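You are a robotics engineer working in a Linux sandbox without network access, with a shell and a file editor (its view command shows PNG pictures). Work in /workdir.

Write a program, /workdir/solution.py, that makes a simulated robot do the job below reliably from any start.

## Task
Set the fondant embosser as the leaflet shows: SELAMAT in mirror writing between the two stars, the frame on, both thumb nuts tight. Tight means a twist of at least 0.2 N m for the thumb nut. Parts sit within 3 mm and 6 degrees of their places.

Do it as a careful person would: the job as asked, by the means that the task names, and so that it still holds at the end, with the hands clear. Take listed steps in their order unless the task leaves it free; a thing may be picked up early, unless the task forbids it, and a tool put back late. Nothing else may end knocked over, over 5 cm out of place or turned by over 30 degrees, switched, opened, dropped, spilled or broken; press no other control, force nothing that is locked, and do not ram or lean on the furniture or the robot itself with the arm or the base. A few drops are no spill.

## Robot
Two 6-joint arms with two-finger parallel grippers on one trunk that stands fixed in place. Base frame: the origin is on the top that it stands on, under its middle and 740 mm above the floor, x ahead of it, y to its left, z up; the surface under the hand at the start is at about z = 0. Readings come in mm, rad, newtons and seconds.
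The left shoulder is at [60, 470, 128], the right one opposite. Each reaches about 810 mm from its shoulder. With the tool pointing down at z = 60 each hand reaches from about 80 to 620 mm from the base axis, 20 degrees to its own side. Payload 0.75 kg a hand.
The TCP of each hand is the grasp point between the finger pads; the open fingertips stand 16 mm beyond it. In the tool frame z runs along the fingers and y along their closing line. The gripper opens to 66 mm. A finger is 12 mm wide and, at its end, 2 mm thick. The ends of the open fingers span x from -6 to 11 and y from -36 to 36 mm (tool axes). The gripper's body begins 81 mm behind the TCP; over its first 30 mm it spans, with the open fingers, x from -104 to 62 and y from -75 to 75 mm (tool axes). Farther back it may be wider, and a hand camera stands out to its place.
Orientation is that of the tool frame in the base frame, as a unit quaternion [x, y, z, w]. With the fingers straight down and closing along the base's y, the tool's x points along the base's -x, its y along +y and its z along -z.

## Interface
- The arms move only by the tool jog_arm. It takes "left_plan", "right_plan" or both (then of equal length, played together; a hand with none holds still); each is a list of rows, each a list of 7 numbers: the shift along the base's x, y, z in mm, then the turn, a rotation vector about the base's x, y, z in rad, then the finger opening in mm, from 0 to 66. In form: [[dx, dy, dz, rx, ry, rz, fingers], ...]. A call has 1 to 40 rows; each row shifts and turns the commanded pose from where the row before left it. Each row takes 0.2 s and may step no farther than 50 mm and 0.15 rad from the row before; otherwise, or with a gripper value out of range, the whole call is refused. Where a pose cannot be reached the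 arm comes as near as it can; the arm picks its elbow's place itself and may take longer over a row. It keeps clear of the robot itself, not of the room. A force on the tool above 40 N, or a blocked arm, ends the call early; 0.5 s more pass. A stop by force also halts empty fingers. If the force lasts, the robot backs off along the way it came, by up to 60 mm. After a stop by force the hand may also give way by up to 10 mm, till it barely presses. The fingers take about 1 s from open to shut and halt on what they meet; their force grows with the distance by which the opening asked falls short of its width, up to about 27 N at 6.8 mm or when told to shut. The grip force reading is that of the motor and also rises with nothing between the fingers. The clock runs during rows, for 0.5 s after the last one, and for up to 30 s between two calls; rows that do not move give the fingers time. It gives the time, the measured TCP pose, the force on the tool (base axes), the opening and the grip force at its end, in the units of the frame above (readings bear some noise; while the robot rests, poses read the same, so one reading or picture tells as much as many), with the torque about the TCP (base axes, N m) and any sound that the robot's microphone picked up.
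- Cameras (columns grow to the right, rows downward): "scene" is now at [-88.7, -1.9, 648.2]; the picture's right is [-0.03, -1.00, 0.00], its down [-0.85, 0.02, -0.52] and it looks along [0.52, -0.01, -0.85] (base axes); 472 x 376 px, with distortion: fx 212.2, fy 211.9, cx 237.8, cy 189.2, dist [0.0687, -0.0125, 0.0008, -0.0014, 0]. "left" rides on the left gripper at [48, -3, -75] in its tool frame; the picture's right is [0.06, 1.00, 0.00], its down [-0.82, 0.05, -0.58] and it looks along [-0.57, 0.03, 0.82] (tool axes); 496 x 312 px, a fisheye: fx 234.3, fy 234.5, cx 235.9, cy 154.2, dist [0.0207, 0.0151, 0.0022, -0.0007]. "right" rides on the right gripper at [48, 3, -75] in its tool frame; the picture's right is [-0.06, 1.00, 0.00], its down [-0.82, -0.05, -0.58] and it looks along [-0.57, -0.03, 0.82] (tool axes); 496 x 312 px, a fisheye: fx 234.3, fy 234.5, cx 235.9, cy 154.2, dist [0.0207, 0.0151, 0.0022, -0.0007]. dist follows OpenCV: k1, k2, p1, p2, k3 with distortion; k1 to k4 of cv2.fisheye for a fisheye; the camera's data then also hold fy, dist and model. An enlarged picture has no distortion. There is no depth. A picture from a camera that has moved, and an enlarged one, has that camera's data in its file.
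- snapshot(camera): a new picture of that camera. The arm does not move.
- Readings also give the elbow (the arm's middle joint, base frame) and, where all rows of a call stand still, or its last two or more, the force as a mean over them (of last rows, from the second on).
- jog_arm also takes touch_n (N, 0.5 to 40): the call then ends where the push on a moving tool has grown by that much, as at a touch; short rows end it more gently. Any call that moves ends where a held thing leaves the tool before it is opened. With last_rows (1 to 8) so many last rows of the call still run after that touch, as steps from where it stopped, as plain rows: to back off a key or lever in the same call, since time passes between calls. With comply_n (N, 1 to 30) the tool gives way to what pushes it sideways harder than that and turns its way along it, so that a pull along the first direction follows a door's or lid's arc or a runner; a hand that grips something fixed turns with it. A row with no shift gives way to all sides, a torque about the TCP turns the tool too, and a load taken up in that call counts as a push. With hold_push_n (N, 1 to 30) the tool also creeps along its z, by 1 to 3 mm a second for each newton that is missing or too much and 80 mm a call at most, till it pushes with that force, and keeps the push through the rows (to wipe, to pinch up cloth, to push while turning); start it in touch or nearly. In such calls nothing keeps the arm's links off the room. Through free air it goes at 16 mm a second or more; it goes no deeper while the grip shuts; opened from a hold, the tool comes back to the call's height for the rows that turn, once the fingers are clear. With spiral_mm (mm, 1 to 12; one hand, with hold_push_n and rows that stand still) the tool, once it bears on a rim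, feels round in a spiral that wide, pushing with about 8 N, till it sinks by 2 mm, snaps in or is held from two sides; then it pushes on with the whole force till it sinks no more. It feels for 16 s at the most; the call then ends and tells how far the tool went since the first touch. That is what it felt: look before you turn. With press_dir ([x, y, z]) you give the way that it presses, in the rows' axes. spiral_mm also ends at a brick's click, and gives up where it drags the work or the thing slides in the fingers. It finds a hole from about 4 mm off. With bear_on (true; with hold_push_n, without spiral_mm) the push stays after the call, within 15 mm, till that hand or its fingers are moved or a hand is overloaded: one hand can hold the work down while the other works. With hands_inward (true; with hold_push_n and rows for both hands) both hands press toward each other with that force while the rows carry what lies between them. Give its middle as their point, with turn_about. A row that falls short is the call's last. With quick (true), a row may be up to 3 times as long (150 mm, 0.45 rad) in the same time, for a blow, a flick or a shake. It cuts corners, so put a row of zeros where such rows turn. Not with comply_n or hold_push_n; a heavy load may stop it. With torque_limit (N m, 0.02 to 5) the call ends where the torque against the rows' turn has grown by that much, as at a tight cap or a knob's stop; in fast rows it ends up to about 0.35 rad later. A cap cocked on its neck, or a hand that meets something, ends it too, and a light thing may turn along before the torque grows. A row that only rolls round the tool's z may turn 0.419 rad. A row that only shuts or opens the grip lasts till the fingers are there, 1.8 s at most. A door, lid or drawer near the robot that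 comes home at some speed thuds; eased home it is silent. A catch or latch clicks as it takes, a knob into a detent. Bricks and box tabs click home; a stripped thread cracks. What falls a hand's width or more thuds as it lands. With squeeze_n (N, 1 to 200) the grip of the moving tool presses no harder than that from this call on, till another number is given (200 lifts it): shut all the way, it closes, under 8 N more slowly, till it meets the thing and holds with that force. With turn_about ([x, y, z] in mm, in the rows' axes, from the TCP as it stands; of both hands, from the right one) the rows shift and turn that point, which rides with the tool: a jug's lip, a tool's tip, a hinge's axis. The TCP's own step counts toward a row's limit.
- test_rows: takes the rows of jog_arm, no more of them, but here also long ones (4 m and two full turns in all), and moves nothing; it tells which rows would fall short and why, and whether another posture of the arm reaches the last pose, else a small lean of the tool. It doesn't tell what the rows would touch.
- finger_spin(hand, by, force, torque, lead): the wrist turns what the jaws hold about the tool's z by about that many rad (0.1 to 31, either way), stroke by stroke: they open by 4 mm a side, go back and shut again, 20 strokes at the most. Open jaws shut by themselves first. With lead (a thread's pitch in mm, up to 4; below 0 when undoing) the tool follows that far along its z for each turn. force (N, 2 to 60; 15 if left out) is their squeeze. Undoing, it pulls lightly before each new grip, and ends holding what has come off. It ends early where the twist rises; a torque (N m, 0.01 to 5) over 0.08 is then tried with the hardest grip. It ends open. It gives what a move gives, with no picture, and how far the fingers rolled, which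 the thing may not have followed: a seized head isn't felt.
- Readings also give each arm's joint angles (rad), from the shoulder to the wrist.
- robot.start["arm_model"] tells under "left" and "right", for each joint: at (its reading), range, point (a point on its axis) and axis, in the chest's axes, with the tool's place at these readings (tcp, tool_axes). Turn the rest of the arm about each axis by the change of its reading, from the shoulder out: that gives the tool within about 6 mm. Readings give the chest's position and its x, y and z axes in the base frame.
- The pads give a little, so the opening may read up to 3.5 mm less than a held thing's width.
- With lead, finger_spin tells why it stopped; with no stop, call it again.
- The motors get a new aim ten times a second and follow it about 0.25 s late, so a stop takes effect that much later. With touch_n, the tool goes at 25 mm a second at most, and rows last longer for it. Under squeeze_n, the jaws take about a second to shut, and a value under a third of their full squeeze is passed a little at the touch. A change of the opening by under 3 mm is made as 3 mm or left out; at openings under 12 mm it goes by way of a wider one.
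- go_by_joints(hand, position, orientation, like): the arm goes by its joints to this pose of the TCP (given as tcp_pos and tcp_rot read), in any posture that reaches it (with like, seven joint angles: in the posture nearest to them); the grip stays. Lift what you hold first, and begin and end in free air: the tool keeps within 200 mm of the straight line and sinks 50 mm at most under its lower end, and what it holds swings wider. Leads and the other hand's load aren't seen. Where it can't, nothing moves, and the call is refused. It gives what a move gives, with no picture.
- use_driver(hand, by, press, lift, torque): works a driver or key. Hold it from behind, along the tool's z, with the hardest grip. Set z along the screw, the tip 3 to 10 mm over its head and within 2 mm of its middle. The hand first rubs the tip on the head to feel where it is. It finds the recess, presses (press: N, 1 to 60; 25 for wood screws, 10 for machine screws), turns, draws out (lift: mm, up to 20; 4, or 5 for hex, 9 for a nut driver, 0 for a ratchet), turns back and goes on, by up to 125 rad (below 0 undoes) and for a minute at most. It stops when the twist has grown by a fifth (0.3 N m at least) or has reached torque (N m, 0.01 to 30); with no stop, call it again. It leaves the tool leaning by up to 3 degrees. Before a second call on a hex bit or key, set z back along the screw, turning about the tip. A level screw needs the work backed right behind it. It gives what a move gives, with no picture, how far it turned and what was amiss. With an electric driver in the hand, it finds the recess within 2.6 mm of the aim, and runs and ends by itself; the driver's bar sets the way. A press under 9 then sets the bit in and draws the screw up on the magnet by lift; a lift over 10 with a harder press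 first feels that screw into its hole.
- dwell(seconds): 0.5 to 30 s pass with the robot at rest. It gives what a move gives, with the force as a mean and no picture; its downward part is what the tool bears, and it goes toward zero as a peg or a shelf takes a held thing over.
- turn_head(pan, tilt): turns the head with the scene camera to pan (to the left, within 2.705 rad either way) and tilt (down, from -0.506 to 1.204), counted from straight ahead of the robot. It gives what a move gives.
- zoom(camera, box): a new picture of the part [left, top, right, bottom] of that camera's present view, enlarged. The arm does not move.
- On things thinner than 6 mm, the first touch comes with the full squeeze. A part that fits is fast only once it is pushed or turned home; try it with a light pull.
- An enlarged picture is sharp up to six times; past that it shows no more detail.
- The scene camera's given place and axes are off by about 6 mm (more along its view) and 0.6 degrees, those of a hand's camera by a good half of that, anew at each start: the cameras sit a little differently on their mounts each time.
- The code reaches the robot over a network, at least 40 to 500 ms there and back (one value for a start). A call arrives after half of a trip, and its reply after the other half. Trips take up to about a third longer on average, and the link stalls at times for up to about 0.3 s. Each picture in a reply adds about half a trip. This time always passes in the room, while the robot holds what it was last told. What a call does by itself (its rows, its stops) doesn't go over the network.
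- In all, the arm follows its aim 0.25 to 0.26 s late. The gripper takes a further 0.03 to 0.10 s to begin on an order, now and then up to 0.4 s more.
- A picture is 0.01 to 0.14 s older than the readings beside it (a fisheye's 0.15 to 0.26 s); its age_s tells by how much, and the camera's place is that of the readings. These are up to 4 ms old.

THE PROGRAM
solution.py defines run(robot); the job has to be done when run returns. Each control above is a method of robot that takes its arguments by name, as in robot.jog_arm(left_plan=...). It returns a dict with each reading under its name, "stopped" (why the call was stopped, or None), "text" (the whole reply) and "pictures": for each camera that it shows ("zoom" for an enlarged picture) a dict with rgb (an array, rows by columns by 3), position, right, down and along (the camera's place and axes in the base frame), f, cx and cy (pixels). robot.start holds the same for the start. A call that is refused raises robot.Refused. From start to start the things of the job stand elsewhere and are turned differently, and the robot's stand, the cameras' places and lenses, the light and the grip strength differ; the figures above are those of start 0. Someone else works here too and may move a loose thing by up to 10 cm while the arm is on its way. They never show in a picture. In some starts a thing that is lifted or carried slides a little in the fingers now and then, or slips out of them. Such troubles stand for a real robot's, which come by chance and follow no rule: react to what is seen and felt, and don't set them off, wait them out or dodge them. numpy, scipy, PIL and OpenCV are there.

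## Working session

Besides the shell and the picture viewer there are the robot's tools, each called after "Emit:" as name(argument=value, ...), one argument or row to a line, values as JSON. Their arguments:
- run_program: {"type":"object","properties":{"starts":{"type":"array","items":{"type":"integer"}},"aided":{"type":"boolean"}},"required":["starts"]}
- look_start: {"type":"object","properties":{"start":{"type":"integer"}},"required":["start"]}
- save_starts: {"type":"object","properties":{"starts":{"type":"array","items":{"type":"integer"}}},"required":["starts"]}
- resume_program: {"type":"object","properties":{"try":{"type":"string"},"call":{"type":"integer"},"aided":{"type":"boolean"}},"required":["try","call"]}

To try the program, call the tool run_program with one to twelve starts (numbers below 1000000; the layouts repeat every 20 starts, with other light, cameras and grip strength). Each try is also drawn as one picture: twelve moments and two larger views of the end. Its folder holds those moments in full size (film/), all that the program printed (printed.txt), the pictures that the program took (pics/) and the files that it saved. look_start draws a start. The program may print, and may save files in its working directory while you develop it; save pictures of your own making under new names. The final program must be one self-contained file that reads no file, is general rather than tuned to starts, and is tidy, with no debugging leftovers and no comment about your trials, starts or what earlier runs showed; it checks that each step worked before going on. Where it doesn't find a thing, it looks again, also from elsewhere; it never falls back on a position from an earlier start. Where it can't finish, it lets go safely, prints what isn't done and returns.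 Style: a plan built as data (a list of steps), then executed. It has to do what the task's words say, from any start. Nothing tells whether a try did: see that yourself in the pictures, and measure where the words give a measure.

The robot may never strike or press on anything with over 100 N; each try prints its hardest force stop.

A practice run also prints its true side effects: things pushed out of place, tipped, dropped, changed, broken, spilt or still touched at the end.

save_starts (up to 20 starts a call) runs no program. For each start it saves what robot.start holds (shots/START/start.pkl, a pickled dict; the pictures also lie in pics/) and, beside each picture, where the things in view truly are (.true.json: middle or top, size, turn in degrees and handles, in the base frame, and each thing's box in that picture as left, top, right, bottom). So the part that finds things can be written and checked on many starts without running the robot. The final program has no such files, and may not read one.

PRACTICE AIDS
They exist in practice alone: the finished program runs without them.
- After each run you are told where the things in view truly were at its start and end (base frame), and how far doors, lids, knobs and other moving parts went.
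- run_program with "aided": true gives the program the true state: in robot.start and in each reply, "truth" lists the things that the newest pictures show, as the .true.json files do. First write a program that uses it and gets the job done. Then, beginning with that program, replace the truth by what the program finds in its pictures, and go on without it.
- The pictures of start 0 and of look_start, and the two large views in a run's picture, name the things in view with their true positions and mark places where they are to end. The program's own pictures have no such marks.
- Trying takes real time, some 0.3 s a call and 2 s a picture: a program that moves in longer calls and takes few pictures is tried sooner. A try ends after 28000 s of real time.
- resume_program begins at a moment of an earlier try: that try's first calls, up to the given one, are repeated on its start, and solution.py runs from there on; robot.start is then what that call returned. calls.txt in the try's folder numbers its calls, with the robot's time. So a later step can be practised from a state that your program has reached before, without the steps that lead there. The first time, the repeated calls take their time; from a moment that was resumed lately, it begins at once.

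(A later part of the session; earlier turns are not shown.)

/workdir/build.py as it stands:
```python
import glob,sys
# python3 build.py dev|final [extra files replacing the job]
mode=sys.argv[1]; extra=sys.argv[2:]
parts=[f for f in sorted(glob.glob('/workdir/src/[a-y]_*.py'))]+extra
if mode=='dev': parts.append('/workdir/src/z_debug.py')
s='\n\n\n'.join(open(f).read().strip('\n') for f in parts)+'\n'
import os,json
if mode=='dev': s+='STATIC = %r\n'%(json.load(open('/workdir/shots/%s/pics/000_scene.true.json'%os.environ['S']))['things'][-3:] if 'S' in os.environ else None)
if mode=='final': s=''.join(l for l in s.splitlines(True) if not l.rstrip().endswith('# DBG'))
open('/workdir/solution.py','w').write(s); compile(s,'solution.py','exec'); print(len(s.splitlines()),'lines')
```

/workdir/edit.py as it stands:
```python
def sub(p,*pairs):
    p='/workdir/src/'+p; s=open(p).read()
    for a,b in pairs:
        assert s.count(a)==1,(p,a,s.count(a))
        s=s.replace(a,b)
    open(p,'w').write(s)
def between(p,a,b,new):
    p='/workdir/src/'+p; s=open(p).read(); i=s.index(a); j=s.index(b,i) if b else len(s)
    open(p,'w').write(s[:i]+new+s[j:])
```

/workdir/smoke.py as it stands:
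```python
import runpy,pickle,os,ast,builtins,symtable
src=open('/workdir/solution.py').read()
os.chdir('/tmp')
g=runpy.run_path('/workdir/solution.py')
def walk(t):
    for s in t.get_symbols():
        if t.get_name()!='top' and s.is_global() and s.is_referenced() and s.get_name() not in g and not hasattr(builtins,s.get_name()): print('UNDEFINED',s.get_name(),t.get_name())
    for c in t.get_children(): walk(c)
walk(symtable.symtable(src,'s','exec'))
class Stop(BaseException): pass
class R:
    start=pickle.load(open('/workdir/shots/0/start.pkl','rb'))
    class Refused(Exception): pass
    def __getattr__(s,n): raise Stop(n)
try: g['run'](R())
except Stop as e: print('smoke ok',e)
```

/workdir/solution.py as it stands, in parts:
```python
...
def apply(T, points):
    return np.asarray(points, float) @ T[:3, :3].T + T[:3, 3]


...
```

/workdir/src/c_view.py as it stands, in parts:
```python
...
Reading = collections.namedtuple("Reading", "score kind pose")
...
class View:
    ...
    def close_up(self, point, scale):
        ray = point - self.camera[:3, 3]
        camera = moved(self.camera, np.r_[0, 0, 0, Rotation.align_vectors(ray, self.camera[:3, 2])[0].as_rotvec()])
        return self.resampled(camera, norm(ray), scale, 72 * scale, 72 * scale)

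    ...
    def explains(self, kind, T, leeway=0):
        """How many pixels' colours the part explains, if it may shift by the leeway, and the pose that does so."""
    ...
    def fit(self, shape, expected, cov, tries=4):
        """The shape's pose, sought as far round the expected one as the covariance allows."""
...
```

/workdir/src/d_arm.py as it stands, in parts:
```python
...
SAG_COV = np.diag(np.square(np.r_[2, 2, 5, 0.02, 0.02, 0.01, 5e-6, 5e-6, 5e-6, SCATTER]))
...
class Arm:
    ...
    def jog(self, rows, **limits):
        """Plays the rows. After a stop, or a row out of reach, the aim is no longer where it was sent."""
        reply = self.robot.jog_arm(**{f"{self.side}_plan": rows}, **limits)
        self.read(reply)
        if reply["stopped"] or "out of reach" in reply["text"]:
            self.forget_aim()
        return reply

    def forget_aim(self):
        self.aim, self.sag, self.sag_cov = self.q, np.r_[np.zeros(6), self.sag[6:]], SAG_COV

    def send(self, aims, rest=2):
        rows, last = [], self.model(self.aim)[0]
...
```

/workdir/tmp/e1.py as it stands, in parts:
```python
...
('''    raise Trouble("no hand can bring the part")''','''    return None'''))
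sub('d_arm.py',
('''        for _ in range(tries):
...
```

```bash
cd /workdir && cat src/e_world.py
```

```text
# ---------------------------------------------------------------- what stands where

BOARD = ((-150, -420, 0), (150, 420, BOARD_TOP))
FRAME_REST = ((66, -124, BOARD_TOP), (134, 124, BOARD_TOP + 10))
RESTS = [((66, y - 5, BOARD_TOP), (134, y + 5, BOARD_TOP + 10)) for y in (-118, 118)]
LEAFLET = ((0, -218, 0), (100, 218, 285))
TABLE = ((-2000, -2000, -50), (2000, 2000, 0))
TRUNK = [((-90, -30, 0), (30, 30, 700)), ((-60, -60, 0), (60, 60, 12))]

SURE = spread(1.5, 1.5, 0.015, 0.02)

# A seat's pose is in the bed's axes. Above it lie the rim on which a part lands if it misses, the height from which
# it is lined up, and the height at which it may be let go. The slack is how well it has to be lined up.
Seat = collections.namedtuple("Seat", "name kind pose rim hover home slack")
TILE_SEATS = [Seat(f"the {glyph} in pocket {k + 1}", glyph, flat(0, (4 - k) * PITCH, POCKET_FLOOR),
                   PLATE_TOP - POCKET_FLOOR, 27, 2.2, (0.4, 1.5, 0.02, 0.01)) for k, glyph in enumerate(ROW)]
FRAME_SEAT = Seat("the frame", "frame", flat(0, 0, FRAME_LEVEL), STUD_TOP - FRAME_LEVEL, 14, 4,
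                  (0.5, 1.5, 0.008, 0.003))
NUT_SEATS = [Seat(f"the {side} thumb nut", "nut", flat(0, y, NUT_LEVEL), STUD_TOP - NUT_LEVEL, 14, 12,
                  (0.5, 1.5, 0.015, 0.1)) for side, y in (("left", STUD_Y), ("right", -STUD_Y))]
SEATS = [*TILE_SEATS, FRAME_SEAT, *NUT_SEATS]


class Thing:
    """A tile (its kind is its glyph, or "?" while that can't be read), the frame or a nut."""

    def __init__(self, kind, T, doubt=SURE):
        self.kind, self.pose, self.doubt = kind, T, doubt

    @property
    def shape(self):
        return SHAPES[self.kind]

    @property
    def blocks(self):
        return [(self.pose, box) for box in (self.shape.boxes if self.kind == "frame" else [self.shape.bounds])]


def twins(kind):
    """The turns that leave a part looking the same."""
    count = 12 if kind == "nut" else 2 if kind in ("S", "*", "?", "frame") else 1
    return [flat(0, 0, 0, 2 * np.pi * k / count) for k in range(count)]


def offset_from(goal, thing):
    """The step from the goal to the thing, leaving out turns that make no difference."""
    step = min((step_between(goal @ twin, thing.pose) for twin in twins(thing.kind)), key=lambda s: norm(s[3:]))
    return step * (1, 1, 1, 1, 1, thing.kind != "nut")


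class World:
    def __init__(self, feet):
        self.bed = self.board = self.leaflet = None
        self.feet, self.things = feet, []

    def on_table(self, points):
        """Which points lie on the table round the board, and off the arms' feet."""
        off_feet = [np.linalg.norm((points - foot)[:, :2], axis=1) > 115 for foot in self.feet]
        return np.all(off_feet, 0) & (np.abs(apply(inv(self.board), points)[:, 1]) < 530)

    def level(self, x, y):
        """The height of what lies under this place."""
        return BOARD_TOP * (box_gap(apply(inv(self.board), (x, y, 1)), BOARD) < 0) + PLATE_TOP * self.over_bed(x, y)

    def over_bed(self, x, y, margin=0):
        return box_gap(apply(inv(self.bed), (x, y, BOARD_TOP + 1)), SHAPES["bed"].bounds) < margin

    def lacking(self):
        """How many parts of each kind are yet to be found; a tile that can't be read stands for any."""
        lack = collections.Counter(seat.kind for seat in SEATS)
        lack.subtract(thing.kind for thing in self.things)
        lack["?"] += sum(lack[glyph] for glyph in GLYPHS)
        return lack

    def rename(self, thing, glyph):
        """If that makes one too many of the glyph, another tile was misread from afar."""
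        thing.kind = glyph
        for other in self.things:
            if other is not thing and other.kind == glyph and other.doubt is not SURE and self.lacking()[glyph] < 0:
                other.kind = "?"

    def at_seat(self, seat):
        """The part that a hand has seen in the seat, if it is the right one. A nut may be anywhere on its stud."""
        aside, above = {"nut": (6, 10), "frame": (6, 2.2)}.get(seat.kind, (2.5, 2.2))
        for thing in (thing for thing in self.things if thing.kind == seat.kind and thing.doubt is SURE):
            off = offset_from(self.bed @ seat.pose, thing)
            if norm(off[:2]) < aside and off[2] < above and norm(off[3:]) < 0.09:
                return thing
        return None

    def seated(self):
        return [thing for thing in map(self.at_seat, SEATS) if thing is not None]

    def move_bed(self, T):
        """The bed lies loose; what sits on it goes with it."""
        bed = flat(*T[:2, 3], BOARD_TOP, yaw_of(T))
        for thing in self.seated():
            thing.pose = bed @ inv(self.bed) @ thing.pose
        self.bed = bed

    def bed_now(self):
        """The bed's shape with as much of the assembly as is on it, and the parts that this shape includes."""
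        tiles, frame = [self.at_seat(seat) for seat in TILE_SEATS], self.at_seat(FRAME_SEAT)
        if not all(tiles):
            return SHAPES["bed"], []
        return (SHAPES["clamped bed"], tiles + [frame]) if frame else (SHAPES["set bed"], tiles)

    def next_part(self, seat):
        """The part to be dealt with next for this seat: one astray on the bed, the uppermost first, one that fits,
        or one yet unread."""
        seated, goal = self.seated(), self.bed @ seat.pose
        loose = sorted((t for t in self.things if t not in seated), key=lambda t: norm(t.pose[:3, 3] - goal[:3, 3]))
        astray = sorted((t for t in loose if self.over_bed(*t.pose[:2, 3], 5)), key=lambda t: -t.pose[2, 3])
        fitting = [t for kind in (seat.kind, "?") for t in loose if t.kind == kind]
        return next(iter(astray + fitting), None)

    def clamped(self, thing):
        """Whether a part that comes later in the assembly holds this one down."""
        later = {"nut": [], "frame": NUT_SEATS}.get(thing.kind, [FRAME_SEAT, *NUT_SEATS])
        return any(map(self.at_seat, later)) and self.over_bed(*thing.pose[:2, 3]) and thing.pose[2, 3] < 38

    def fallen(self, thing):
        """The pose of a thing that has fallen back onto its lowest face."""
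        T = thing.pose
        axis = np.abs(T[2, :3]).argmax()
        up = T[:3, axis] * np.sign(T[2, axis])
        T = moved(T, np.r_[0, 0, 0, np.cross(up, Z)])
        return raised(T, self.level(*T[:2, 3]) - apply(T, corners(thing.shape.bounds))[:, 2].min())

    def resting(self, shape, T, eye):
        """The pose shifted along the line of sight from the eye, to the farthest place where there is room for it,
        but not through the board."""
        shifts = np.arange(-40, 70, 0.5)[:, None] * unit(eye - T[:3, 3])
        points = apply(T, shape.edges[::2, :3]) + shifts[:, None]
        gaps = np.min([box_gap(apply(inv(place), points), box).min(1) for place, box in self.obstacles()], 0)
        soles = np.c_[points.mean(1)[:, :2], points[..., 2].min(1) + 2]
        sunk = np.cumsum(box_gap(apply(inv(self.board), soles[::-1]), BOARD) < 0)[::-1] > 0
        return moved(T, shifts[np.argmax((gaps > -2) & ~sunk)] + 2.2 * unit(eye - T[:3, 3]))

    def covers(self, thing):
        """What may hide a part of the thing."""
        return self.blocks(thing) + [(self.bed, box) for box in SHAPES["bed"].boxes[1:]]

    def blocks(self, *but):
        return [block for thing in self.things if thing not in but for block in thing.blocks]

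    def obstacles(self, but=None):
        studs = [((-4, y - 4, 0), (4, y + 4, STUD_TOP)) for y in (-STUD_Y, STUD_Y)]
        fixed = [(np.eye(4), box) for box in [TABLE, *TRUNK]] + [(self.board, box) for box in [BOARD, *RESTS]]
        fixed += [(self.bed, box) for box in [SHAPES["bed"].bounds, *studs]]
        return fixed + [(self.leaflet, LEAFLET)] * (self.leaflet is not None) + self.blocks(but)

    def free_spots(self, but, arms):
        """Level places with room round them: two that all the arms reach well, and one near each arm."""
        if but.kind == "frame":
            return [apply(self.board, np.mean(FRAME_REST, 0)) + 5 * Z]
        grid = np.array([(x, y, self.level(x, y) + 6) for x in range(120, 440, 10) for y in range(-300, 301, 10)])
        blocks = [(np.eye(4), TRUNK[1]), (self.board, FRAME_REST), (self.bed, SHAPES["bed"].bounds), *self.blocks(but)]
        room = np.min([box_gap(apply(inv(T), grid), box) for T, box in blocks], 0)
        rim = np.abs(apply(inv(self.board), grid)[:, :2]) - BOARD[1][:2]
        comfort = np.minimum(np.minimum(room, np.abs(rim.max(1)) + 6), 42) - 8 * (grid[:, 2] < BOARD_TOP)
        reach = [np.linalg.norm(grid[:, :2] - arm.pivots[0][:2], axis=1) for arm in arms]
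        strains = [np.maximum(np.max(reach, 0) - 500, 0) / 4] * 2 + [np.abs(r - 380) / 10 for r in reach]
        spots = []
        for strain in strains:
            best = np.argmax(comfort - strain)
            if comfort[best] > 20:
                spots.append(grid[best] - 6 * Z)
            comfort[np.linalg.norm(grid - grid[best], axis=1) < 35] = 0
        return spots


# ---------------------------------------------------------------- how to hold a part, and by which way to bring it

Grasp = collections.namedtuple("Grasp", "pose width cost")
Leg = collections.namedtuple("Leg", "arm grasp start end last")

DOWN = np.diag([-1.0, 1, -1])
HAND = np.array(list(itertools.product((-104, -50, 0, 62), (-75, -38, 0, 38, 75), (-81, -111, -150))), float)
SPARE_OPENING, CLEAR_HEIGHT = 12, 90


def grasps_of(kind):
    """Each grasp leans about the closing line; its pose is the tool's in the part's axes. A tile is held by the ends
    of its body, by the ends of its foot, by its sides, or by its top and bottom."""
    def grasp(yaw, lean, height, beyond, aside, width, cost, tilt=0):
        hand = pose(turn(tilt * X) @ turn(yaw * Z) @ turn(np.radians(lean) * Y) @ DOWN, height * Z)
        return Grasp(hand @ pose(at=(-aside, 0, beyond - 16)), width, cost)

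    ends = (np.pi / 2, -np.pi / 2)
    if kind == "frame":
        return [grasp(yaw, lean, 4.5, 2.7, 3.5, 52, abs(lean) / 8) for yaw in ends for lean in range(-18, 19, 6)]
    above, below = ([s * lean for lean in leans for s in (-1, 1)] for leans in ((25, 40, 50, 65), (90, 115, 135, 165)))
    if kind == "nut":
        return ([grasp(0, 0, 14, 6.5, 0, 27, 0)]
                + [grasp(yaw, lean, 14, 5, 3, 27, 1) for yaw in ends for lean in above]
                + [grasp(yaw, lean, 11.5, 4.5, 3, 27, 1) for yaw in ends for lean in below])
    return ([grasp(yaw, lean, 14, 6, 2.5, 26, abs(lean) / 8) for yaw in ends for lean in (0, -10, 10)]
            + [grasp(yaw, lean, 15, 4.5, 3, 26, 1) for yaw in ends for lean in above]
            + [grasp(yaw, lean, 17, 4, 3, 26, 1.5) for yaw in ends for lean in (-90, 90)]
            + [grasp(yaw, lean, 3, 4.5, 3, 34, 1.5) for yaw in ends for lean in below]
            + [grasp(yaw, lean, 12, 4.5, 3, 20, 3) for yaw in (0, np.pi) for lean in (0, *above, *below)]
            + [grasp(yaw, 0, 12, 4.5, 3, 23.5, 6, tilt) for yaw in (0, np.pi) for tilt in ends])


def gap_to(obstacles, points):
    return min(box_gap(apply(inv(T), points), box).min() for T, box in obstacles)


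def aloft(tool):
    """The pose straight above, at which the hand and its load clear all that lies on the table."""
    return raised(tool, max(25, CLEAR_HEIGHT - tool[2, 3], 75 - apply(tool, HAND)[:, 2].min()))


def way_out(tool):
    """The steepest direction in which the open fingers leave what lies between them."""
    return unit(Z - tool[2, 1] * tool[:3, 1])


def strain_of(arm, grasp, T, obstacles):
    """How awkward it is to hold a part in this pose, the more so if that went wrong before; None if the arm can't."""
    tool = T @ grasp.pose
    tilt = np.arccos(np.clip(-tool[2, 2], -1, 1))
    if tilt > 0.9 or norm((tool[:3, 3] - 200 * tool[:3, 2] - arm.pivots[0])[:2]) > 620:
        return None
    hand = gap_to(obstacles, apply(tool, HAND))
    q = arm.joints_for(tool) if hand > 10 else None
    above = None if q is None else arm.joints_for(aloft(tool), q)
    if above is None:
        return None
    elbow, wrist = np.minimum(q, above)[[ELBOW, WRIST]]
    if elbow < 0.55 or wrist < 0.35 or min(arm.leeway(q), arm.leeway(above)) < 0.15:
        return None
    fingers = np.vstack(finger_points(grasp.width) + finger_points(grasp.width + SPARE_OPENING))
    gap = gap_to(obstacles, np.vstack([apply(tool, fingers) + out * way_out(tool) for out in (0, 10, 20)]))
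    foot = arm.foot_gap(q, np.vstack([HAND, fingers]))
    if gap < -0.5 or foot < -12:
        return None
    mishaps = sum(norm(step_between(tool, other) / (30, 30, 150, 0.2, 0.2, 0.2)) < 1 for other in arm.mishaps)
    return (2 * tilt + max(0, 3 - gap) + max(0, 35 - hand) / 8 + 8 * max(0, 0.85 - elbow) + 4 * max(0, 0.6 - wrist)
            + 3 * max(0, abs(q[ROLL]) - 2.5) + max(0, 10 - foot) / 2 + 3 * mishaps)


def rests_of(thing, spots):
    """The poses in which a part may be put down on the way: upright, on one of its sides, or as it lies now."""
    if thing.kind == "frame":
        return [flat(*spot, yaw) for spot in spots for yaw in (0, np.pi)]
    stances = [turn(k * np.pi / 2 * X) for k in (0, -1, 1)]
    if max(stance[2] @ thing.pose[2, :3] for stance in stances) < 0.6:
        stances.append(thing.pose[:3, :3])
    rests = []
    for stance in stances:
        points = corners(thing.shape.bounds) @ stance.T
        lying = pose(stance, -np.r_[points.mean(0)[:2], points[:, 2].min()])
        rests += [flat(*spot, k * np.pi / 4) @ lying for spot in spots for k in range(8)]
    return rests


def tipped(rest, grasp, kind, angle):
    """The rest pose tipped about the closing line, onto an edge from which the part falls back by itself."""
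    T = moved(rest, np.r_[0, 0, 0, angle * (rest @ grasp.pose)[:3, 1]])
    bounds = corners(SHAPES[kind].bounds)
    return raised(T, apply(rest, bounds)[:, 2].min() - apply(T, bounds)[:, 2].min())


def first_leg(world, arms, thing, goal):
    """The first leg of the easiest way that takes the thing to the goal, or with no goal, to stand upright.
    None if there is no way."""
    obstacles, grasps = world.obstacles(thing), grasps_of(thing.kind)
    holds, rests = list(itertools.product(arms, grasps)), rests_of(thing, world.free_spots(thing, arms))

    def swing(end):
        return norm(step_between(thing.pose, end)[3:]) * {"frame": 10, "nut": 0}.get(thing.kind, 0.1)

    def blindness(grasp, end):
        """The hand's camera should look toward the bed's middle, so that much of the bed shows."""
        inward = (world.bed - end)[:2, 3]
        return (norm(inward) + inward @ (end @ grasp.pose)[:2, 0]) / 92

    def strains(T):
        found = {k: strain_of(arm, grasp, T, obstacles) for k, (arm, grasp) in enumerate(holds)}
        return {k: strain + holds[k][1].cost for k, strain in found.items() if strain is not None}

    @functools.cache
    def putting(k, index):
        (arm, grasp), rest = holds[k], rests[index]
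        upright = rest[2, 2] > 0.9 and grasp.width == 26
        angles = (0, -0.2, 0.2, -0.36, 0.36) if upright and grasp.pose[2, 2] > -0.9 else (0,)
        ends = [(tipped(rest, grasp, thing.kind, angle), 4 * abs(angle)) for angle in angles]
        found = [(strain_of(arm, grasp, end, obstacles), extra + swing(end), end) for end, extra in ends]
        return min(((s + extra, end) for s, extra, end in found if s is not None), key=lambda f: f[0], default=None)

    def onward(k, strain, end, last):
        """The cost of the way that goes on with this hold to the end, and that way's first leg."""
        cost, leg = reached[k]
        return cost + strain, leg._replace(end=end, last=last) if leg.end is None else leg

    taking, finishes, reached = functools.cache(lambda index: strains(rests[index])), [], {}
    for end in [] if goal is None else [goal @ twin for twin in twins(thing.kind)]:
        finishes += [(k, strain + swing(end) + blindness(holds[k][1], end), end) for k, strain in strains(end).items()
                     if holds[k][1].pose[2, 2] < -0.95 and holds[k][1].width > 20]
    for start in [thing.pose @ twin for twin in twins("nut")] if thing.kind == "nut" else [thing.pose]:
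        for k, strain in strains(start).items():
            if k not in reached or strain < reached[k][0]:
                reached[k] = strain, Leg(*holds[k], start, None, False)
    for _ in range(4):
        ways = [onward(k, strain, end, True) for k, strain, end in finishes if k in reached]
        further = dict(reached)
        for index, rest in enumerate([] if ways else rests):
            puts = [onward(k, *putting(k, index), False) for k in reached if putting(k, index)]
            if not puts:
                continue
            cost, leg = min(puts, key=lambda put: put[0])
            if goal is None and rest[2, 2] > 0.9:
                ways.append((cost, leg))
            for k, strain in taking(index).items():
                if k not in further or cost + strain + 10 < further[k][0]:
                    further[k] = cost + strain + 10, leg
        if ways:
            return min(ways, key=lambda way: way[0])[1]
        reached = further
    return None
```

```bash
cd /workdir && cat src/b_shapes.py src/c_view.py
```

```text
# ---------------------------------------------------------------- what the parts look like

TEXT = "SELAMAT"
ROW = f"*{TEXT[::-1]}*"
BOARD_TOP = 14.0
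PITCH, POCKET_FLOOR, PLATE_TOP = 24.6, 12.0, 16.0
STUD_Y, STUD_TOP = 138.4, 41.0
FOOT_TOP, BODY_TOP, GLYPH_TOP, STROKE = 5.0, 20.8, 24.5, 1.39
FRAME_TOP, COLLAR, NUT_TOP = 8.0, 8.0, 20.0
FRAME_LEVEL = POCKET_FLOOR + FOOT_TOP
NUT_LEVEL = FRAME_LEVEL + FRAME_TOP

S_HALF = [(6.4, 5.5), (9, 3.05), (9, -3.05), (5.8, -5.5), (1.8, -4.3)]
GLYPHS = {
    "T": [[(9, 6.15), (9, -6.15)], [(9, 0), (-9, 0)]],
    "A": [[(-9, 6.5), (9, 0), (-9, -6.5)], [(-3.15, 4.39), (-3.15, -4.39)]],
    "M": [[(-9, 6.2), (9, 6.2), (-2.6, 0), (9, -6.2), (-9, -6.2)]],
    "L": [[(9, -4.6), (-9, -4.6), (-9, 5.7)]],
    "E": [[(9, 5.1), (9, -5.2), (-9, -5.2), (-9, 5.1)], [(0, -5.2), (0, 2.6)]],
    "S": [S_HALF + [(-x, -y) for x, y in S_HALF[::-1]]],
    "*": [[(6.73, 0), (-6.73, 0)], [(3.37, 5.83), (-3.37, -5.83)], [(3.37, -5.83), (-3.37, 5.83)]],
}


class Shape:
    """A part's edges and its solid boxes.

    An edge sample holds a point, the edge's direction, the normals of the two faces that meet there, whether it
    shows only as an outline, and the radius with which it is rounded.
    """

    def __init__(self, spacing, rounding=0.0):
        self.spacing, self.rounding, self.boxes, self.edges = spacing, rounding, [], np.zeros((0, 14))
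        self.solids, self.bars = [], np.zeros((0, 8, 3))

    def line(self, a, b, face, other, outline=False, spacing=None):
        a, b = np.array(a, float), np.array(b, float)
        count = max(1, round(norm(b - a) / (spacing or self.spacing)))
        self.add([np.r_[a + (b - a) * (0.05 + 0.9 * (k + 0.5) / count), unit(b - a), face, other, outline]
                  for k in range(count)])

    def add(self, samples):
        self.edges = np.vstack([self.edges, *(np.r_[s, self.rounding * (s[6:9] @ s[9:12] < 0.5)] for s in samples)])

    def rect(self, box, z, up, out):
        """The box's rim at height z, between a face that looks up (1) or down and sides that look out (1) or in."""
        (x0, y0, _), (x1, y1, _) = box
        for a, b, side in (((x0, y0), (x1, y0), -Y), ((x0, y1), (x1, y1), Y), ((x0, y0), (x0, y1), -X),
                           ((x1, y0), (x1, y1), X)):
            self.line((*a, z), (*b, z), up * Z if up else out * side, out * side)

    def block(self, x, y, low, high, stands=False):
        box = ((-x, -y, low), (x, y, high))
        self.rect(box, high, 1, 1)
        self.rect(box, low, 0 if stands else -1, 1)
        for s, t in itertools.product((-1, 1), repeat=2):
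            self.line((s * x, t * y, low), (s * x, t * y, high), s * X, t * Y)
        return box

    def ring(self, y, z, radius, up, out, count):
        for a in np.arange(count) * 2 * np.pi / count:
            side = turn(a * Z) @ X
            self.add([np.r_[radius * side + (0, y, z), np.cross(Z, side), up * Z if up else out * side, out * side, 0]])

    def barrel(self, y, low, high, radius):
        for a in np.arange(24) * np.pi / 12:
            left, side, right = (turn((a + k * np.pi / 24) * Z) @ X for k in (-1, 0, 1))
            self.line(radius * side + (0, y, low), radius * side + (0, y, high), left, right, True, 2.5)

    def hidden(self, eye, points):
        return np.any([ray_hits_box(eye, points, box) for box in self.boxes] + [np.zeros(len(points), bool)], 0)

    def facing(self, eye):
        """The edge samples that can be seen from the eye, which is given in the part's own axes."""
        sight = unit(eye - self.edges[:, :3])
        one, other = ((sight * self.edges[:, k:k + 3]).sum(1) for k in (6, 9))
        edges, parts = self.edges.copy(), np.where(one * other < 0, np.abs([other, one]), 1)[..., None]
        bulge = unit(parts[0] * edges[:, 6:9] + parts[1] * edges[:, 9:12])
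        edges[:, :3] += edges[:, 13:] * (bulge - edges[:, 6:9] - edges[:, 9:12])
        shown = np.where(edges[:, 12] > 0, one * other < 0, np.maximum(one, other) > 0.03)
        shown[shown] = ~self.hidden(eye, self.edges[shown, :3])
        return edges[shown]


class TileShape(Shape):
    """The origin is under the foot's middle, x runs toward the glyph's head."""

    def __init__(self, glyph):
        super().__init__(2.5, 1.05)
        self.boxes = [self.block(17, 10.5, 0, FOOT_TOP - 0.15)]
        self.rounding = 1.65
        self.boxes += [self.block(13, 10.45, FOOT_TOP - 0.15, BODY_TOP)]
        self.rounding, self.bounds = 0, ((-17, -10, 0), (17, 10, GLYPH_TOP))
        self.strokes = 1.01 * np.array([line[k:k + 2] for line in GLYPHS.get(glyph, []) for k in range(len(line) - 1)])
        self.ink, self.solids, bars = np.zeros((300, 300), np.uint8), [corners(box) * 0.97 for box in self.boxes], []
        for a, b in self.strokes:
            cv2.line(self.ink, *(tuple(np.round(p * 10 + 150).astype(int).tolist()) for p in (a, b)), 1,
                     round(20 * STROKE) - 4)
            along = unit(np.r_[b - a, 0])
            side = np.cross(Z, along)
            bars.append([np.r_[p, z] + s * side + 0.7 * t * along
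                         for p, t in ((a, -1), (b, 1)) for s in (-1.1, 1.1) for z in (BODY_TOP, GLYPH_TOP)])
            rim = [(p, s * side) for p in np.linspace(a, b, 2 + round(norm(b - a) / 3)) for s in (-1, 1)]
            rim += [(p, turn(u * Z) @ along * s) for p, s in ((a, -1), (b, 1)) for u in (-0.6, 0.6)]
            self.add([np.r_[np.r_[p, z] + STROKE * out, np.cross(Z, out), face, out, 0]
                      for p, out in rim for z, face in ((GLYPH_TOP, Z), (BODY_TOP, out))])
        self.edges = self.edges[~self.inked(self.edges[:, :3], 0.1)]
        self.bars = np.array(bars or [corners(((-9, -6.5, BODY_TOP), (9, 6.5, GLYPH_TOP)))])

    def inked(self, points, extra=0.0):
        cell = np.clip(np.round(points[..., :2] * 10 + 150).astype(int), 0, 299)
        level = np.abs(points[..., 2] - (BODY_TOP + GLYPH_TOP) / 2) < (GLYPH_TOP - BODY_TOP) / 2 + extra
        return level & (self.ink[cell[..., 1], cell[..., 0]] > 0)

    def hidden(self, eye, points):
        rays = points + unit(eye - points) * np.array([0.6, 1.3, 2.2, 3.3, 4.8, 6.8, 9.3, 12])[:, None, None]
        return super().hidden(eye, points) | self.inked(rays).any(0)


def bed_shape():
    """The origin is under the bed's middle; its FRONT label lies toward -x."""
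    bed = Shape(4.0)
    bed.bounds = ((-40, -160, 0), (40, 160, PLATE_TOP))
    bed.rect(((-38.5, -30, 0), (-29.8, 30, 0)), POCKET_FLOOR, 1, 1)
    bed.rounding, bed.boxes = 1.35, [((-39.7, -160, 0), (39.7, 160, POCKET_FLOOR))]
    bed.rect(bed.boxes[0], POCKET_FLOOR, 1, 1)
    bed.rounding = 0.75
    bed.block(28.2, 155.7, POCKET_FLOOR, PLATE_TOP + 0.1, True)
    walls = [-155.5]
    for y in np.arange(-4, 5) * PITCH:
        pocket = ((-17.7, y - 10.65, 0), (17.7, y + 10.65, 0))
        bed.rect(pocket, PLATE_TOP + 0.1, 1, -1)
        bed.rect(pocket, POCKET_FLOOR - 0.15, 0, -1)
        walls += [y - 10.65, y + 10.65]
    spans = [(-28, 28, a, b) for a, b in np.reshape(walls + [155.5], (-1, 2))]
    spans += [(-28, -17.7, -155.5, 155.5), (17.7, 28, -155.5, 155.5)]
    bed.boxes += [((x0, y0, POCKET_FLOOR - 1), (x1, y1, PLATE_TOP)) for x0, x1, y0, y1 in spans]
    for y in (-STUD_Y, STUD_Y):
        bed.barrel(y, PLATE_TOP + 2, STUD_TOP - 1, 3.0)
    return bed


def set_bed_shape():
    """The bed with all its tiles, whose tops show through the frame's window."""
    bed = bed_shape()
    for k, glyph in enumerate(ROW):
        tile, at = TILES[glyph], np.array([0, (4 - k) * PITCH, POCKET_FLOOR])
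        tops = tile.edges[(tile.edges[:, 2] >= BODY_TOP) & (tile.edges[:, 8] == 1)]
        bed.edges = np.vstack([bed.edges, tops[::2] + np.r_[at, np.zeros(11)]])
        bed.boxes += [box + at for box in tile.boxes]
    return bed


def board_shape():
    board = Shape(12.0)
    board.bounds = board.block(150, 420, 0, BOARD_TOP, True)
    board.boxes = [board.bounds]
    return board


def leaflet_shape():
    """The sheet's lower part; the origin is in the middle of its lower edge."""
    sheet = Shape(6.0)
    sheet.bounds = ((0, -212, -4), (1, 212, 285))
    for a, b in (((0, -210, 0), (0, 210, 0)), ((0, -210, 0), (0, -210, 90)), ((0, 210, 0), (0, 210, 90))):
        sheet.line(a, b, -X, -X)
    return sheet


def frame_shape():
    frame = Shape(4.0)
    frame.bounds = frame.block(26, 155, 0, FRAME_TOP)
    window = ((-14, -109.5, 0), (14, 109.5, 0))
    frame.rect(window, FRAME_TOP, 1, -1)
    frame.rect(window, 0, 0, -1)
    for y in (-STUD_Y, STUD_Y):
        frame.ring(y, FRAME_TOP, 3.6, 1, -1, 12)
    spans = [(-26, -14, -155, 155), (14, 26, -155, 155), (-26, 26, -155, -109.5), (-26, 26, 109.5, 155)]
    frame.boxes = [((x0, y0, 0), (x1, y1, FRAME_TOP)) for x0, x1, y0, y1 in spans]
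    return frame


def clamped_bed_shape():
    bed, frame = set_bed_shape(), frame_shape()
    bed.edges = np.vstack([bed.edges, frame.edges + np.r_[FRAME_LEVEL * Z, np.zeros(11)]])
    bed.boxes += [box + FRAME_LEVEL * Z for box in frame.boxes]
    return bed


def nut_shape():
    """A knurled head on a collar; the origin is under the collar."""
    nut = Shape(2.5)
    nut.bounds = ((-13.5, -13.5, 0), (13.5, 13.5, NUT_TOP))
    nut.ring(0, NUT_TOP, 13.1, 1, 1, 48)
    nut.ring(0, NUT_TOP, 3.15, 1, -1, 24)
    nut.ring(0, COLLAR, 13.1, -1, 1, 48)
    nut.barrel(0, COLLAR, NUT_TOP, 13.3)
    nut.ring(0, 0, 4.15, -1, -1, 30)
    nut.ring(0, 0, 8, -1, 1, 10)
    for z in (0, COLLAR):
        nut.ring(0, z, 8, 0, 1, 20)
    nut.barrel(0, 0, COLLAR, 8)
    circle = np.array([turn(a * Z) @ X for a in np.arange(16) * np.pi / 8])
    for radius, low, high in ((13.2, COLLAR, NUT_TOP), (8, 0, COLLAR)):
        nut.solids.append(np.vstack([radius * circle + z * Z for z in (low, high)]))
        nut.boxes += [((-x, -y, low), (x, y, high)) for x, y in radius * np.array([(0.7, 0.7), (0.9, 0.4), (0.4, 0.9)])]
    return nut


def fingertip_shape(opening):
    """The fingertips' outline as the hand's camera sees it, in the tool's axes."""
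    tips = Shape(0.6)
    for s in (-1, 1):
        line = [(x, s * (opening / 2 + y), z) for x, y, z in
                ((10.8, 5.0, 5.5), (8.74, 0.07, 16.17), (-1.55, 0, 15.82), (-7.5, 1.65, -0.8))]
        for a, b in zip(line, line[1:]):
            tips.line(a, b, -Z, -Z)
    return tips


def finger_points(opening, depths=(0, 5, 10, 16, 24, 34, 48, 64, 80, 97)):
    """For each finger, points on its edges at these distances from its tip, in the tool's axes."""
    return [np.array([(x, s * (opening / 2 + y), 16 - d) for d in depths for y in (0, 2 + 0.36 * d)
                      for x in np.linspace(-1.6 - 0.36 * d, 8.8 + 0.2 * d, 3)]) for s in (-1, 1)]


TILES = {glyph: TileShape(glyph) for glyph in [*GLYPHS, "?"]}
SHAPES = {**TILES, "frame": frame_shape(), "nut": nut_shape(), "board": board_shape(), "leaflet": leaflet_shape(),
          "bed": bed_shape(), "set bed": set_bed_shape(), "clamped bed": clamped_bed_shape()}
# ---------------------------------------------------------------- finding a shape's pose in a picture

Fit = collections.namedtuple("Fit", "pose share cov")
Reading = collections.namedtuple("Reading", "score kind pose")
PALE, HIDDEN = 1, 2


def camera_pose(picture):
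    axes = Rotation.from_matrix(np.c_[picture["right"], picture["down"], picture["along"]]).as_matrix()
    return pose(axes, picture["position"])


def zoom_box(picture, points, least):
    """The part of a camera's whole view that shows these points, which are given in the camera's axes."""
    ray = points[:, :2] / np.maximum(points[:, 2:], 1)
    r = np.linalg.norm(ray, axis=1, keepdims=True) + 1e-9
    k = picture["dist"]
    if picture["model"] == "fisheye":
        bent = np.arctan(r) * np.polyval([k[3], k[2], k[1], k[0], 1], np.arctan(r) ** 2)
    else:
        bent = r * np.polyval([k[1], k[0], 1], np.minimum(r * r, 3))
    size = np.array(picture["rgb"].shape[1::-1])
    pixels = np.clip(ray / r * bent * (picture["f"], picture["fy"]) + (picture["cx"], picture["cy"]), 0, size)
    low, high = pixels.min(0), pixels.max(0)
    half = np.minimum(np.maximum(high - low, least), size) / 2
    middle = np.clip((low + high) / 2, half, size - half)
    return [int(v) for v in np.r_[middle - half, middle + half]]


class View:
    """An enlarged picture, with the best knowledge of where its camera stood."""

    def __init__(self, picture, camera):
        self.rgb, self.camera = picture["rgb"], camera
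        self.f, self.centre = picture["f"], np.array([picture["cx"], picture["cy"]])
        self.size = np.array(self.rgb.shape[1::-1])
        self.image = cv2.GaussianBlur(self.rgb.astype(np.float32) + 14, (0, 0), 0.7)
        self.covered, self.blocks = np.zeros(self.rgb.shape[:2], np.uint8), []
        self.wood, self.scale = np.array([230, 195, 145]), 1.0

    def project(self, points):
        p = apply(inv(self.camera), points)
        return self.f * p[..., :2] / np.maximum(p[..., 2:], 1) + self.centre

    def on_level(self, pixels, z):
        """The points at height z that these pixels show."""
        rays = np.c_[(np.reshape(pixels, (-1, 2)) - self.centre) / self.f, np.ones(np.size(pixels) // 2)]
        rays = rays @ self.camera[:3, :3].T
        return self.camera[:3, 3] + rays * (z - self.camera[2, 3]) / rays[:, 2:]

    def paint(self, canvas, points, value):
        points = points[apply(inv(self.camera), points)[:, 2] > 10]
        if len(points) > 2:
            hull = cv2.convexHull(np.round(np.clip(self.project(points), -8000, 8000) * 8).astype(np.int32))
            cv2.fillConvexPoly(canvas, hull, value, shift=3)

    def behind(self, blocks, hulls=(), mark=HIDDEN):
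        """This view without what the blocks (each a pose and a box) and the hulls (each a set of points) hide."""
        view = copy.copy(self)
        view.covered, view.blocks = self.covered.copy(), self.blocks + list(blocks)
        for points in hulls:
            self.paint(view.covered, points, mark)
        return view

    def region(self, T, box):
        """The pixels that a box with this pose takes up."""
        canvas = np.zeros_like(self.covered)
        self.paint(canvas, apply(T, corners(box)), 1)
        return canvas > 0

    def resampled(self, camera, distance, scale, width, height):
        """What lies this far in front of another camera, as that would show it at so many pixels a mm."""
        centre = np.array([width, height]) / 2
        plane = np.dstack([(np.indices((width, height)).T - centre) / scale, np.full((height, width), distance)])
        grid = np.float32(self.project(apply(camera, plane)))
        rgb = cv2.remap(self.rgb, grid, None, cv2.INTER_LINEAR, borderMode=cv2.BORDER_REPLICATE)
        view = View({"rgb": rgb, "f": scale * distance, "cx": centre[0], "cy": centre[1]}, camera)
        view.covered = cv2.remap(self.covered, grid, None, cv2.INTER_NEAREST, borderValue=HIDDEN)
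        view.blocks, view.wood, view.scale = self.blocks, self.wood, scale
        return view

    def from_above(self, z):
        return self.resampled(pose(np.c_[-Y, -X, -Z], (330, 0, z + 10000)), 10000, 0.5, 600, 300)

    def close_up(self, point, scale):
        ray = point - self.camera[:3, 3]
        camera = moved(self.camera, np.r_[0, 0, 0, Rotation.align_vectors(ray, self.camera[:3, 2])[0].as_rotvec()])
        return self.resampled(camera, norm(ray), scale, 72 * scale, 72 * scale)

    # by colour

    def clue(self, values, blind=HIDDEN):
        """Values from 0 to 1; a half, which tells nothing, where the picture is covered."""
        return np.float32(np.where(self.covered >= blind, 0.5, np.clip(values, 0, 1)))

    def purple(self):
        """Where glare washes the colour out, less of it counts as much."""
        glare = 1 + np.clip((self.image[..., 0] - 200) / 20, 0, 3)
        return self.clue(glare * (np.log(self.image) @ (1.4, -3.5, 2.1) - 0.15))

    def pale(self):
        """What is purple or paler than the board's wood. A tile's shaded side may be neither."""
        red, green, blue = np.log(self.image / self.wood).transpose(2, 0, 1)
        pale = np.minimum.reduce([6 * (blue - red) - 0.25, 25 * (green - red) + 0.3, 3 * blue + 2])
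        return self.clue(0.27 + 0.73 * np.clip(np.maximum(pale, 2 * self.purple - 0.4), 0, 1), PALE)

    def amber(self):
        """What is more yellow than both the board's wood and its own surroundings; glints on it are filled in."""
        _, green, blue = np.log(self.image / self.wood).transpose(2, 0, 1)
        tint = np.uint8(np.clip(200 * (green - blue), 0, 255))
        glint, around = (1 + 2 * round(radius * self.scale) for radius in (3.5, 35))
        tint = cv2.morphologyEx(tint, cv2.MORPH_CLOSE, cv2.getStructuringElement(cv2.MORPH_ELLIPSE, (glint, glint)))
        return self.clue((tint - np.float32(cv2.medianBlur(tint, around))) / 40 - 0.4)

    def sketch(self, kind, T):
        """A small part as it would show in the colours: its whole outline, and its glyph."""
        shape, (outline, ink) = SHAPES[kind], np.zeros((2, *self.covered.shape), np.float32)
        for bar in apply(T, shape.bars):
            self.paint(ink, bar, 0.45 if kind == "?" else 0.85)
        for solid in shape.solids:
            self.paint(outline, apply(T, solid), 1)
        if (self.camera[:3, 3] - T[:3, 3]) @ T[:3, 2] < BODY_TOP:
            ink *= 1 - outline
        return np.maximum(outline, ink), ink

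    def explains(self, kind, T, leeway=0):
        """How many pixels' colours the part explains, if it may shift by the leeway, and the pose that does so."""
        inner = np.s_[leeway:self.size[1] - leeway, leeway:self.size[0] - leeway]
        clues = zip((self.amber,) if kind == "nut" else (self.pale, self.purple), self.sketch(kind, T), (1, 2.5))
        gain = sum(weight * (2 * cv2.matchTemplate(clue, drawn[inner], cv2.TM_CCORR) - np.sum(drawn[inner] ** 2))
                   for clue, drawn, weight in clues)
        _, best, _, shift = cv2.minMaxLoc(gain)
        pixel = norm(T[:3, 3] - self.camera[:3, 3]) / self.f
        return best * pixel ** 2, moved(T, self.camera[:3, :2] @ np.subtract(shift, leeway) * pixel)

    def rate(self, kind, T, cov):
        """How well a small part near this pose suits both the edges and the colours."""
        fit = self.refine(SHAPES[kind], T, T, cov)
        return Reading(fit.share + self.close_up(apply(T, 14 * Z), 2).explains(kind, fit.pose)[0] / 1000, kind, fit.pose)

    def read_glyph(self, T, cov, count=12):
        """The best reading of a tile out of so many that suit its colours, and whether no other comes near."""
        near = self.close_up(apply(T, BODY_TOP * Z), 3)
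        guesses = sorted(((*near.explains(glyph, T @ flat(0, 0, 0, yaw), 4), glyph) for glyph in GLYPHS
                          for yaw in ((0,) if glyph in "S*" else (0, np.pi))), key=lambda guess: -guess[0])
        best, rival, *_ = sorted((self.rate(glyph, T, cov) for _, T, glyph in guesses[:count]), key=lambda r: -r.score)
        self.rival = rival.score, best.score  # DBG
        return best, best.score > rival.score + 0.05

    # by edges

    def edges_of(self, shape, T):
        """For the shape's edges in view: their pixels, their normals, and how a step of the pose moves them."""
        edges = shape.facing(apply(inv(T), self.camera[:3, 3]))
        points = apply(T, edges[:, :3])
        pixels = self.project(points)
        cell = np.clip(pixels, 0, self.size - 1).astype(int)
        shown = (pixels > 4).all(1) & (pixels < self.size - 5).all(1) & (self.covered[cell[:, 1], cell[:, 0]] < HIDDEN)
        for place, box in self.blocks:
            shown &= ~ray_hits_box(apply(inv(place), self.camera[:3, 3]), apply(inv(place), points), box, -0.5)
        edges, points, pixels = edges[shown], points[shown], pixels[shown]
        by_shift = np.stack([self.project(points + 0.01 * axis) - pixels for axis in (X, Y, Z)], 2) / 0.01
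        along = unit((by_shift @ (edges[:, 3:6] @ T[:3, :3].T)[..., None])[..., 0] + 1e-9)
        by_turn = np.cross((points - T[:3, 3])[:, None], by_shift)
        return pixels, np.c_[along[:, 1], -along[:, 0]], np.concatenate([by_shift, by_turn], 2)

    def edges_near(self, pixels, normals, reach):
        """The offsets and strengths of the picture's clearest edges along each normal."""
        out, aside = np.arange(-reach - 4, reach + 5), np.linspace(-2.5, 2.5, 5)
        grid = (pixels[:, None, None] + out[:, None, None] * normals[:, None, None]
                + aside[:, None] * (normals[:, ::-1] * (-1, 1))[:, None, None])
        grid = grid.reshape(len(pixels), -1, 2).astype(np.float32)
        profile = cv2.remap(self.image, grid[..., 0], grid[..., 1], cv2.INTER_LINEAR, borderMode=cv2.BORDER_REPLICATE)
        profile = profile.reshape(len(pixels), len(out), len(aside), 3).mean(2)
        profile /= profile.mean(1, keepdims=True)
        slope = np.linalg.norm(profile[:, 2:] - profile[:, :-2], axis=2) / 2
        before, here, after = slope[:, 2:-4], slope[:, 3:-3], slope[:, 4:-2]
        sharp = (here - 0.7 * np.minimum(slope[:, :-6], slope[:, 6:])) / profile[:, 4:-4].mean(2)
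        sharp = np.maximum(sharp - 0.003, 0)
        peak = (here >= before) & (here > after)
        strength = peak * sharp / (sharp + 0.03)
        offset = out[4:-4] + peak * 0.5 * (before - after) / np.minimum(before - 2 * here + after, -1e-6)
        best = np.argsort(-strength, axis=1)[:, :max(3, reach // 2)]
        return np.take_along_axis(offset, best, 1), np.take_along_axis(strength, best, 1)

    def edge_maps(self):
        """For eight directions of the normal: how clear an edge lies near each pixel."""
        across, down = (cv2.Sobel(np.log(self.image), -1, *d, scale=1 / 8) for d in ((1, 0), (0, 1)))
        slopes = [np.linalg.norm(across * np.cos(a) + down * np.sin(a), axis=2) for a in np.arange(8) * np.pi / 8]
        maps = []
        for k, slope in enumerate(slopes):
            clear = np.maximum(slope - 1.5 * slopes[k - 4] - 0.7 * cv2.blur(slope, (7, 7)), 0).astype(np.float32)
            maps.append(cv2.GaussianBlur(cv2.dilate(clear / (clear + 0.03), np.ones((3, 3))), (0, 0), 1.5))
        return np.array(maps)

    def guesses(self, shape, T, cov, keep):
        """The poses round T whose edges fall best on the picture's, each with its score."""
        pixels, normals, moves = self.edges_of(shape, T)
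        if len(pixels) < 15:
            return []
        some = np.linspace(0, len(pixels) - 1, min(len(pixels), 120)).astype(int)
        pixels, normals, moves = pixels[some], normals[some], moves[some] @ np.linalg.cholesky(cov)
        ways = np.round(np.arctan2(normals[:, 1], normals[:, 0]) * 8 / np.pi).astype(int) % 8
        across = np.einsum("na,nak->nk", normals, moves)
        widths, axes = np.linalg.svd(across / np.sqrt(len(some)), full_matrices=False)[1:]
        count = int(np.clip(4 * np.prod(np.maximum(1, widths)), 50, 40000))
        draws = np.random.default_rng(0).normal(size=(count, 6)) * np.clip(widths, 0.01, 1.2) @ axes
        at = np.clip(pixels.ravel() + draws @ moves.reshape(-1, 6).T + 0.5, 0, np.tile(self.size - 1, len(some)))
        at = at.astype(int)
        scores = self.edge_maps[ways, at[:, 1::2], at[:, ::2]].mean(1) - 0.002 * (draws ** 2).sum(1)
        found = []
        while len(found) < keep and scores.max() > 0:
            best = scores.argmax()
            found.append((scores[best], moved(T, np.linalg.cholesky(cov) @ draws[best])))
            scores[np.linalg.norm((draws - draws[best]) @ axes.T * widths, axis=1) < 4] = -1
        return found

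    def refine(self, shape, T, expected, cov):
        """Draws the pose onto the picture's edges; the share tells how much of the shape found an edge."""
        belief, known, share = np.linalg.inv(cov), np.zeros((6, 6)), 0.0
        for reach, widths in ((10, (4, 3, 2.2)), (6, (2, 1.5, 1.2)), (4, (1.0, 0.8, 0.8))):
            pixels, normals, moves = self.edges_of(shape, T)
            if len(pixels) < 15:
                return Fit(expected, 0.0, cov)
            across = np.einsum("na,nak->nk", normals, moves)
            offsets, strengths = self.edges_near(pixels, normals, reach)
            step, pull = np.zeros(6), belief @ step_between(T, expected)
            for width in np.repeat(widths, 2):
                weights = strengths * np.exp(-0.5 * ((offsets - (across @ step)[:, None]) / width) ** 2)
                weights /= weights.sum(1, keepdims=True) + 0.15
                trust = 0.15 / width ** 2
                known = trust * (across.T * weights.sum(1)) @ across
                step = np.linalg.solve(known + belief, trust * across.T @ (weights * offsets).sum(1) + pull)
                share = float(weights.sum(1).mean())
            T = moved(T, step)
        return Fit(T, share, np.linalg.inv(known + belief))

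    def fit(self, shape, expected, cov, tries=4):
        """The shape's pose, sought as far round the expected one as the covariance allows."""
        def merit(fit):
            step = step_between(expected, fit.pose)
            return fit.share - min(0.1, 0.004 * step @ np.linalg.solve(cov, step))

        starts = [expected] + [T for _, T in self.guesses(shape, expected, cov, tries)]
        return max((self.refine(shape, T, expected, cov) for T in starts), key=merit)
```

```bash
cd /workdir && python3 - <<'E'
from edit import *
sub('d_arm.py',("""            self.forget_aim()
        return reply

    def forget_aim(self):
        self.aim, self.sag, self.sag_cov = self.q, np.r_[np.zeros(6), self.sag[6:]], SAG_COV
""","""            self.aim, self.sag, self.sag_cov = self.q, np.r_[np.zeros(6), self.sag[6:]], SAG_COV
        return reply
"""))
sub('c_view.py',("""        return Reading(fit.share + self.close_up(apply(T, 14 * Z), 2).explains(kind, fit.pose)[0] / 1000, kind, fit.pose)
""","""        area = self.close_up(apply(T, 14 * Z), 2).explains(kind, fit.pose)[0]
        return Reading(fit.share + area / 1000, kind, fit.pose)
"""))
E
python3 build.py final && awk 'length>120{print FILENAME": "FNR": "length}' solution.py; python3 -m pyflakes solution.py 2>&1 | head; grep -n "note(\|record(\|dbg\|SPY\|rival" solution.py; python3 smoke.py; python3 build.py dev && python3 smoke.py
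```

```text
1834 lines
python3.13: No module named pyflakes
492:        best, rival, *_ = sorted((self.rate(glyph, T, cov) for _, T, glyph in guesses[:count]), key=lambda r: -r.score)
493:        return best, best.score > rival.score + 0.05
smoke ok jog_arm
1916 lines
calls 0 pictures 0 cpu 0
smoke ok jog_arm
```

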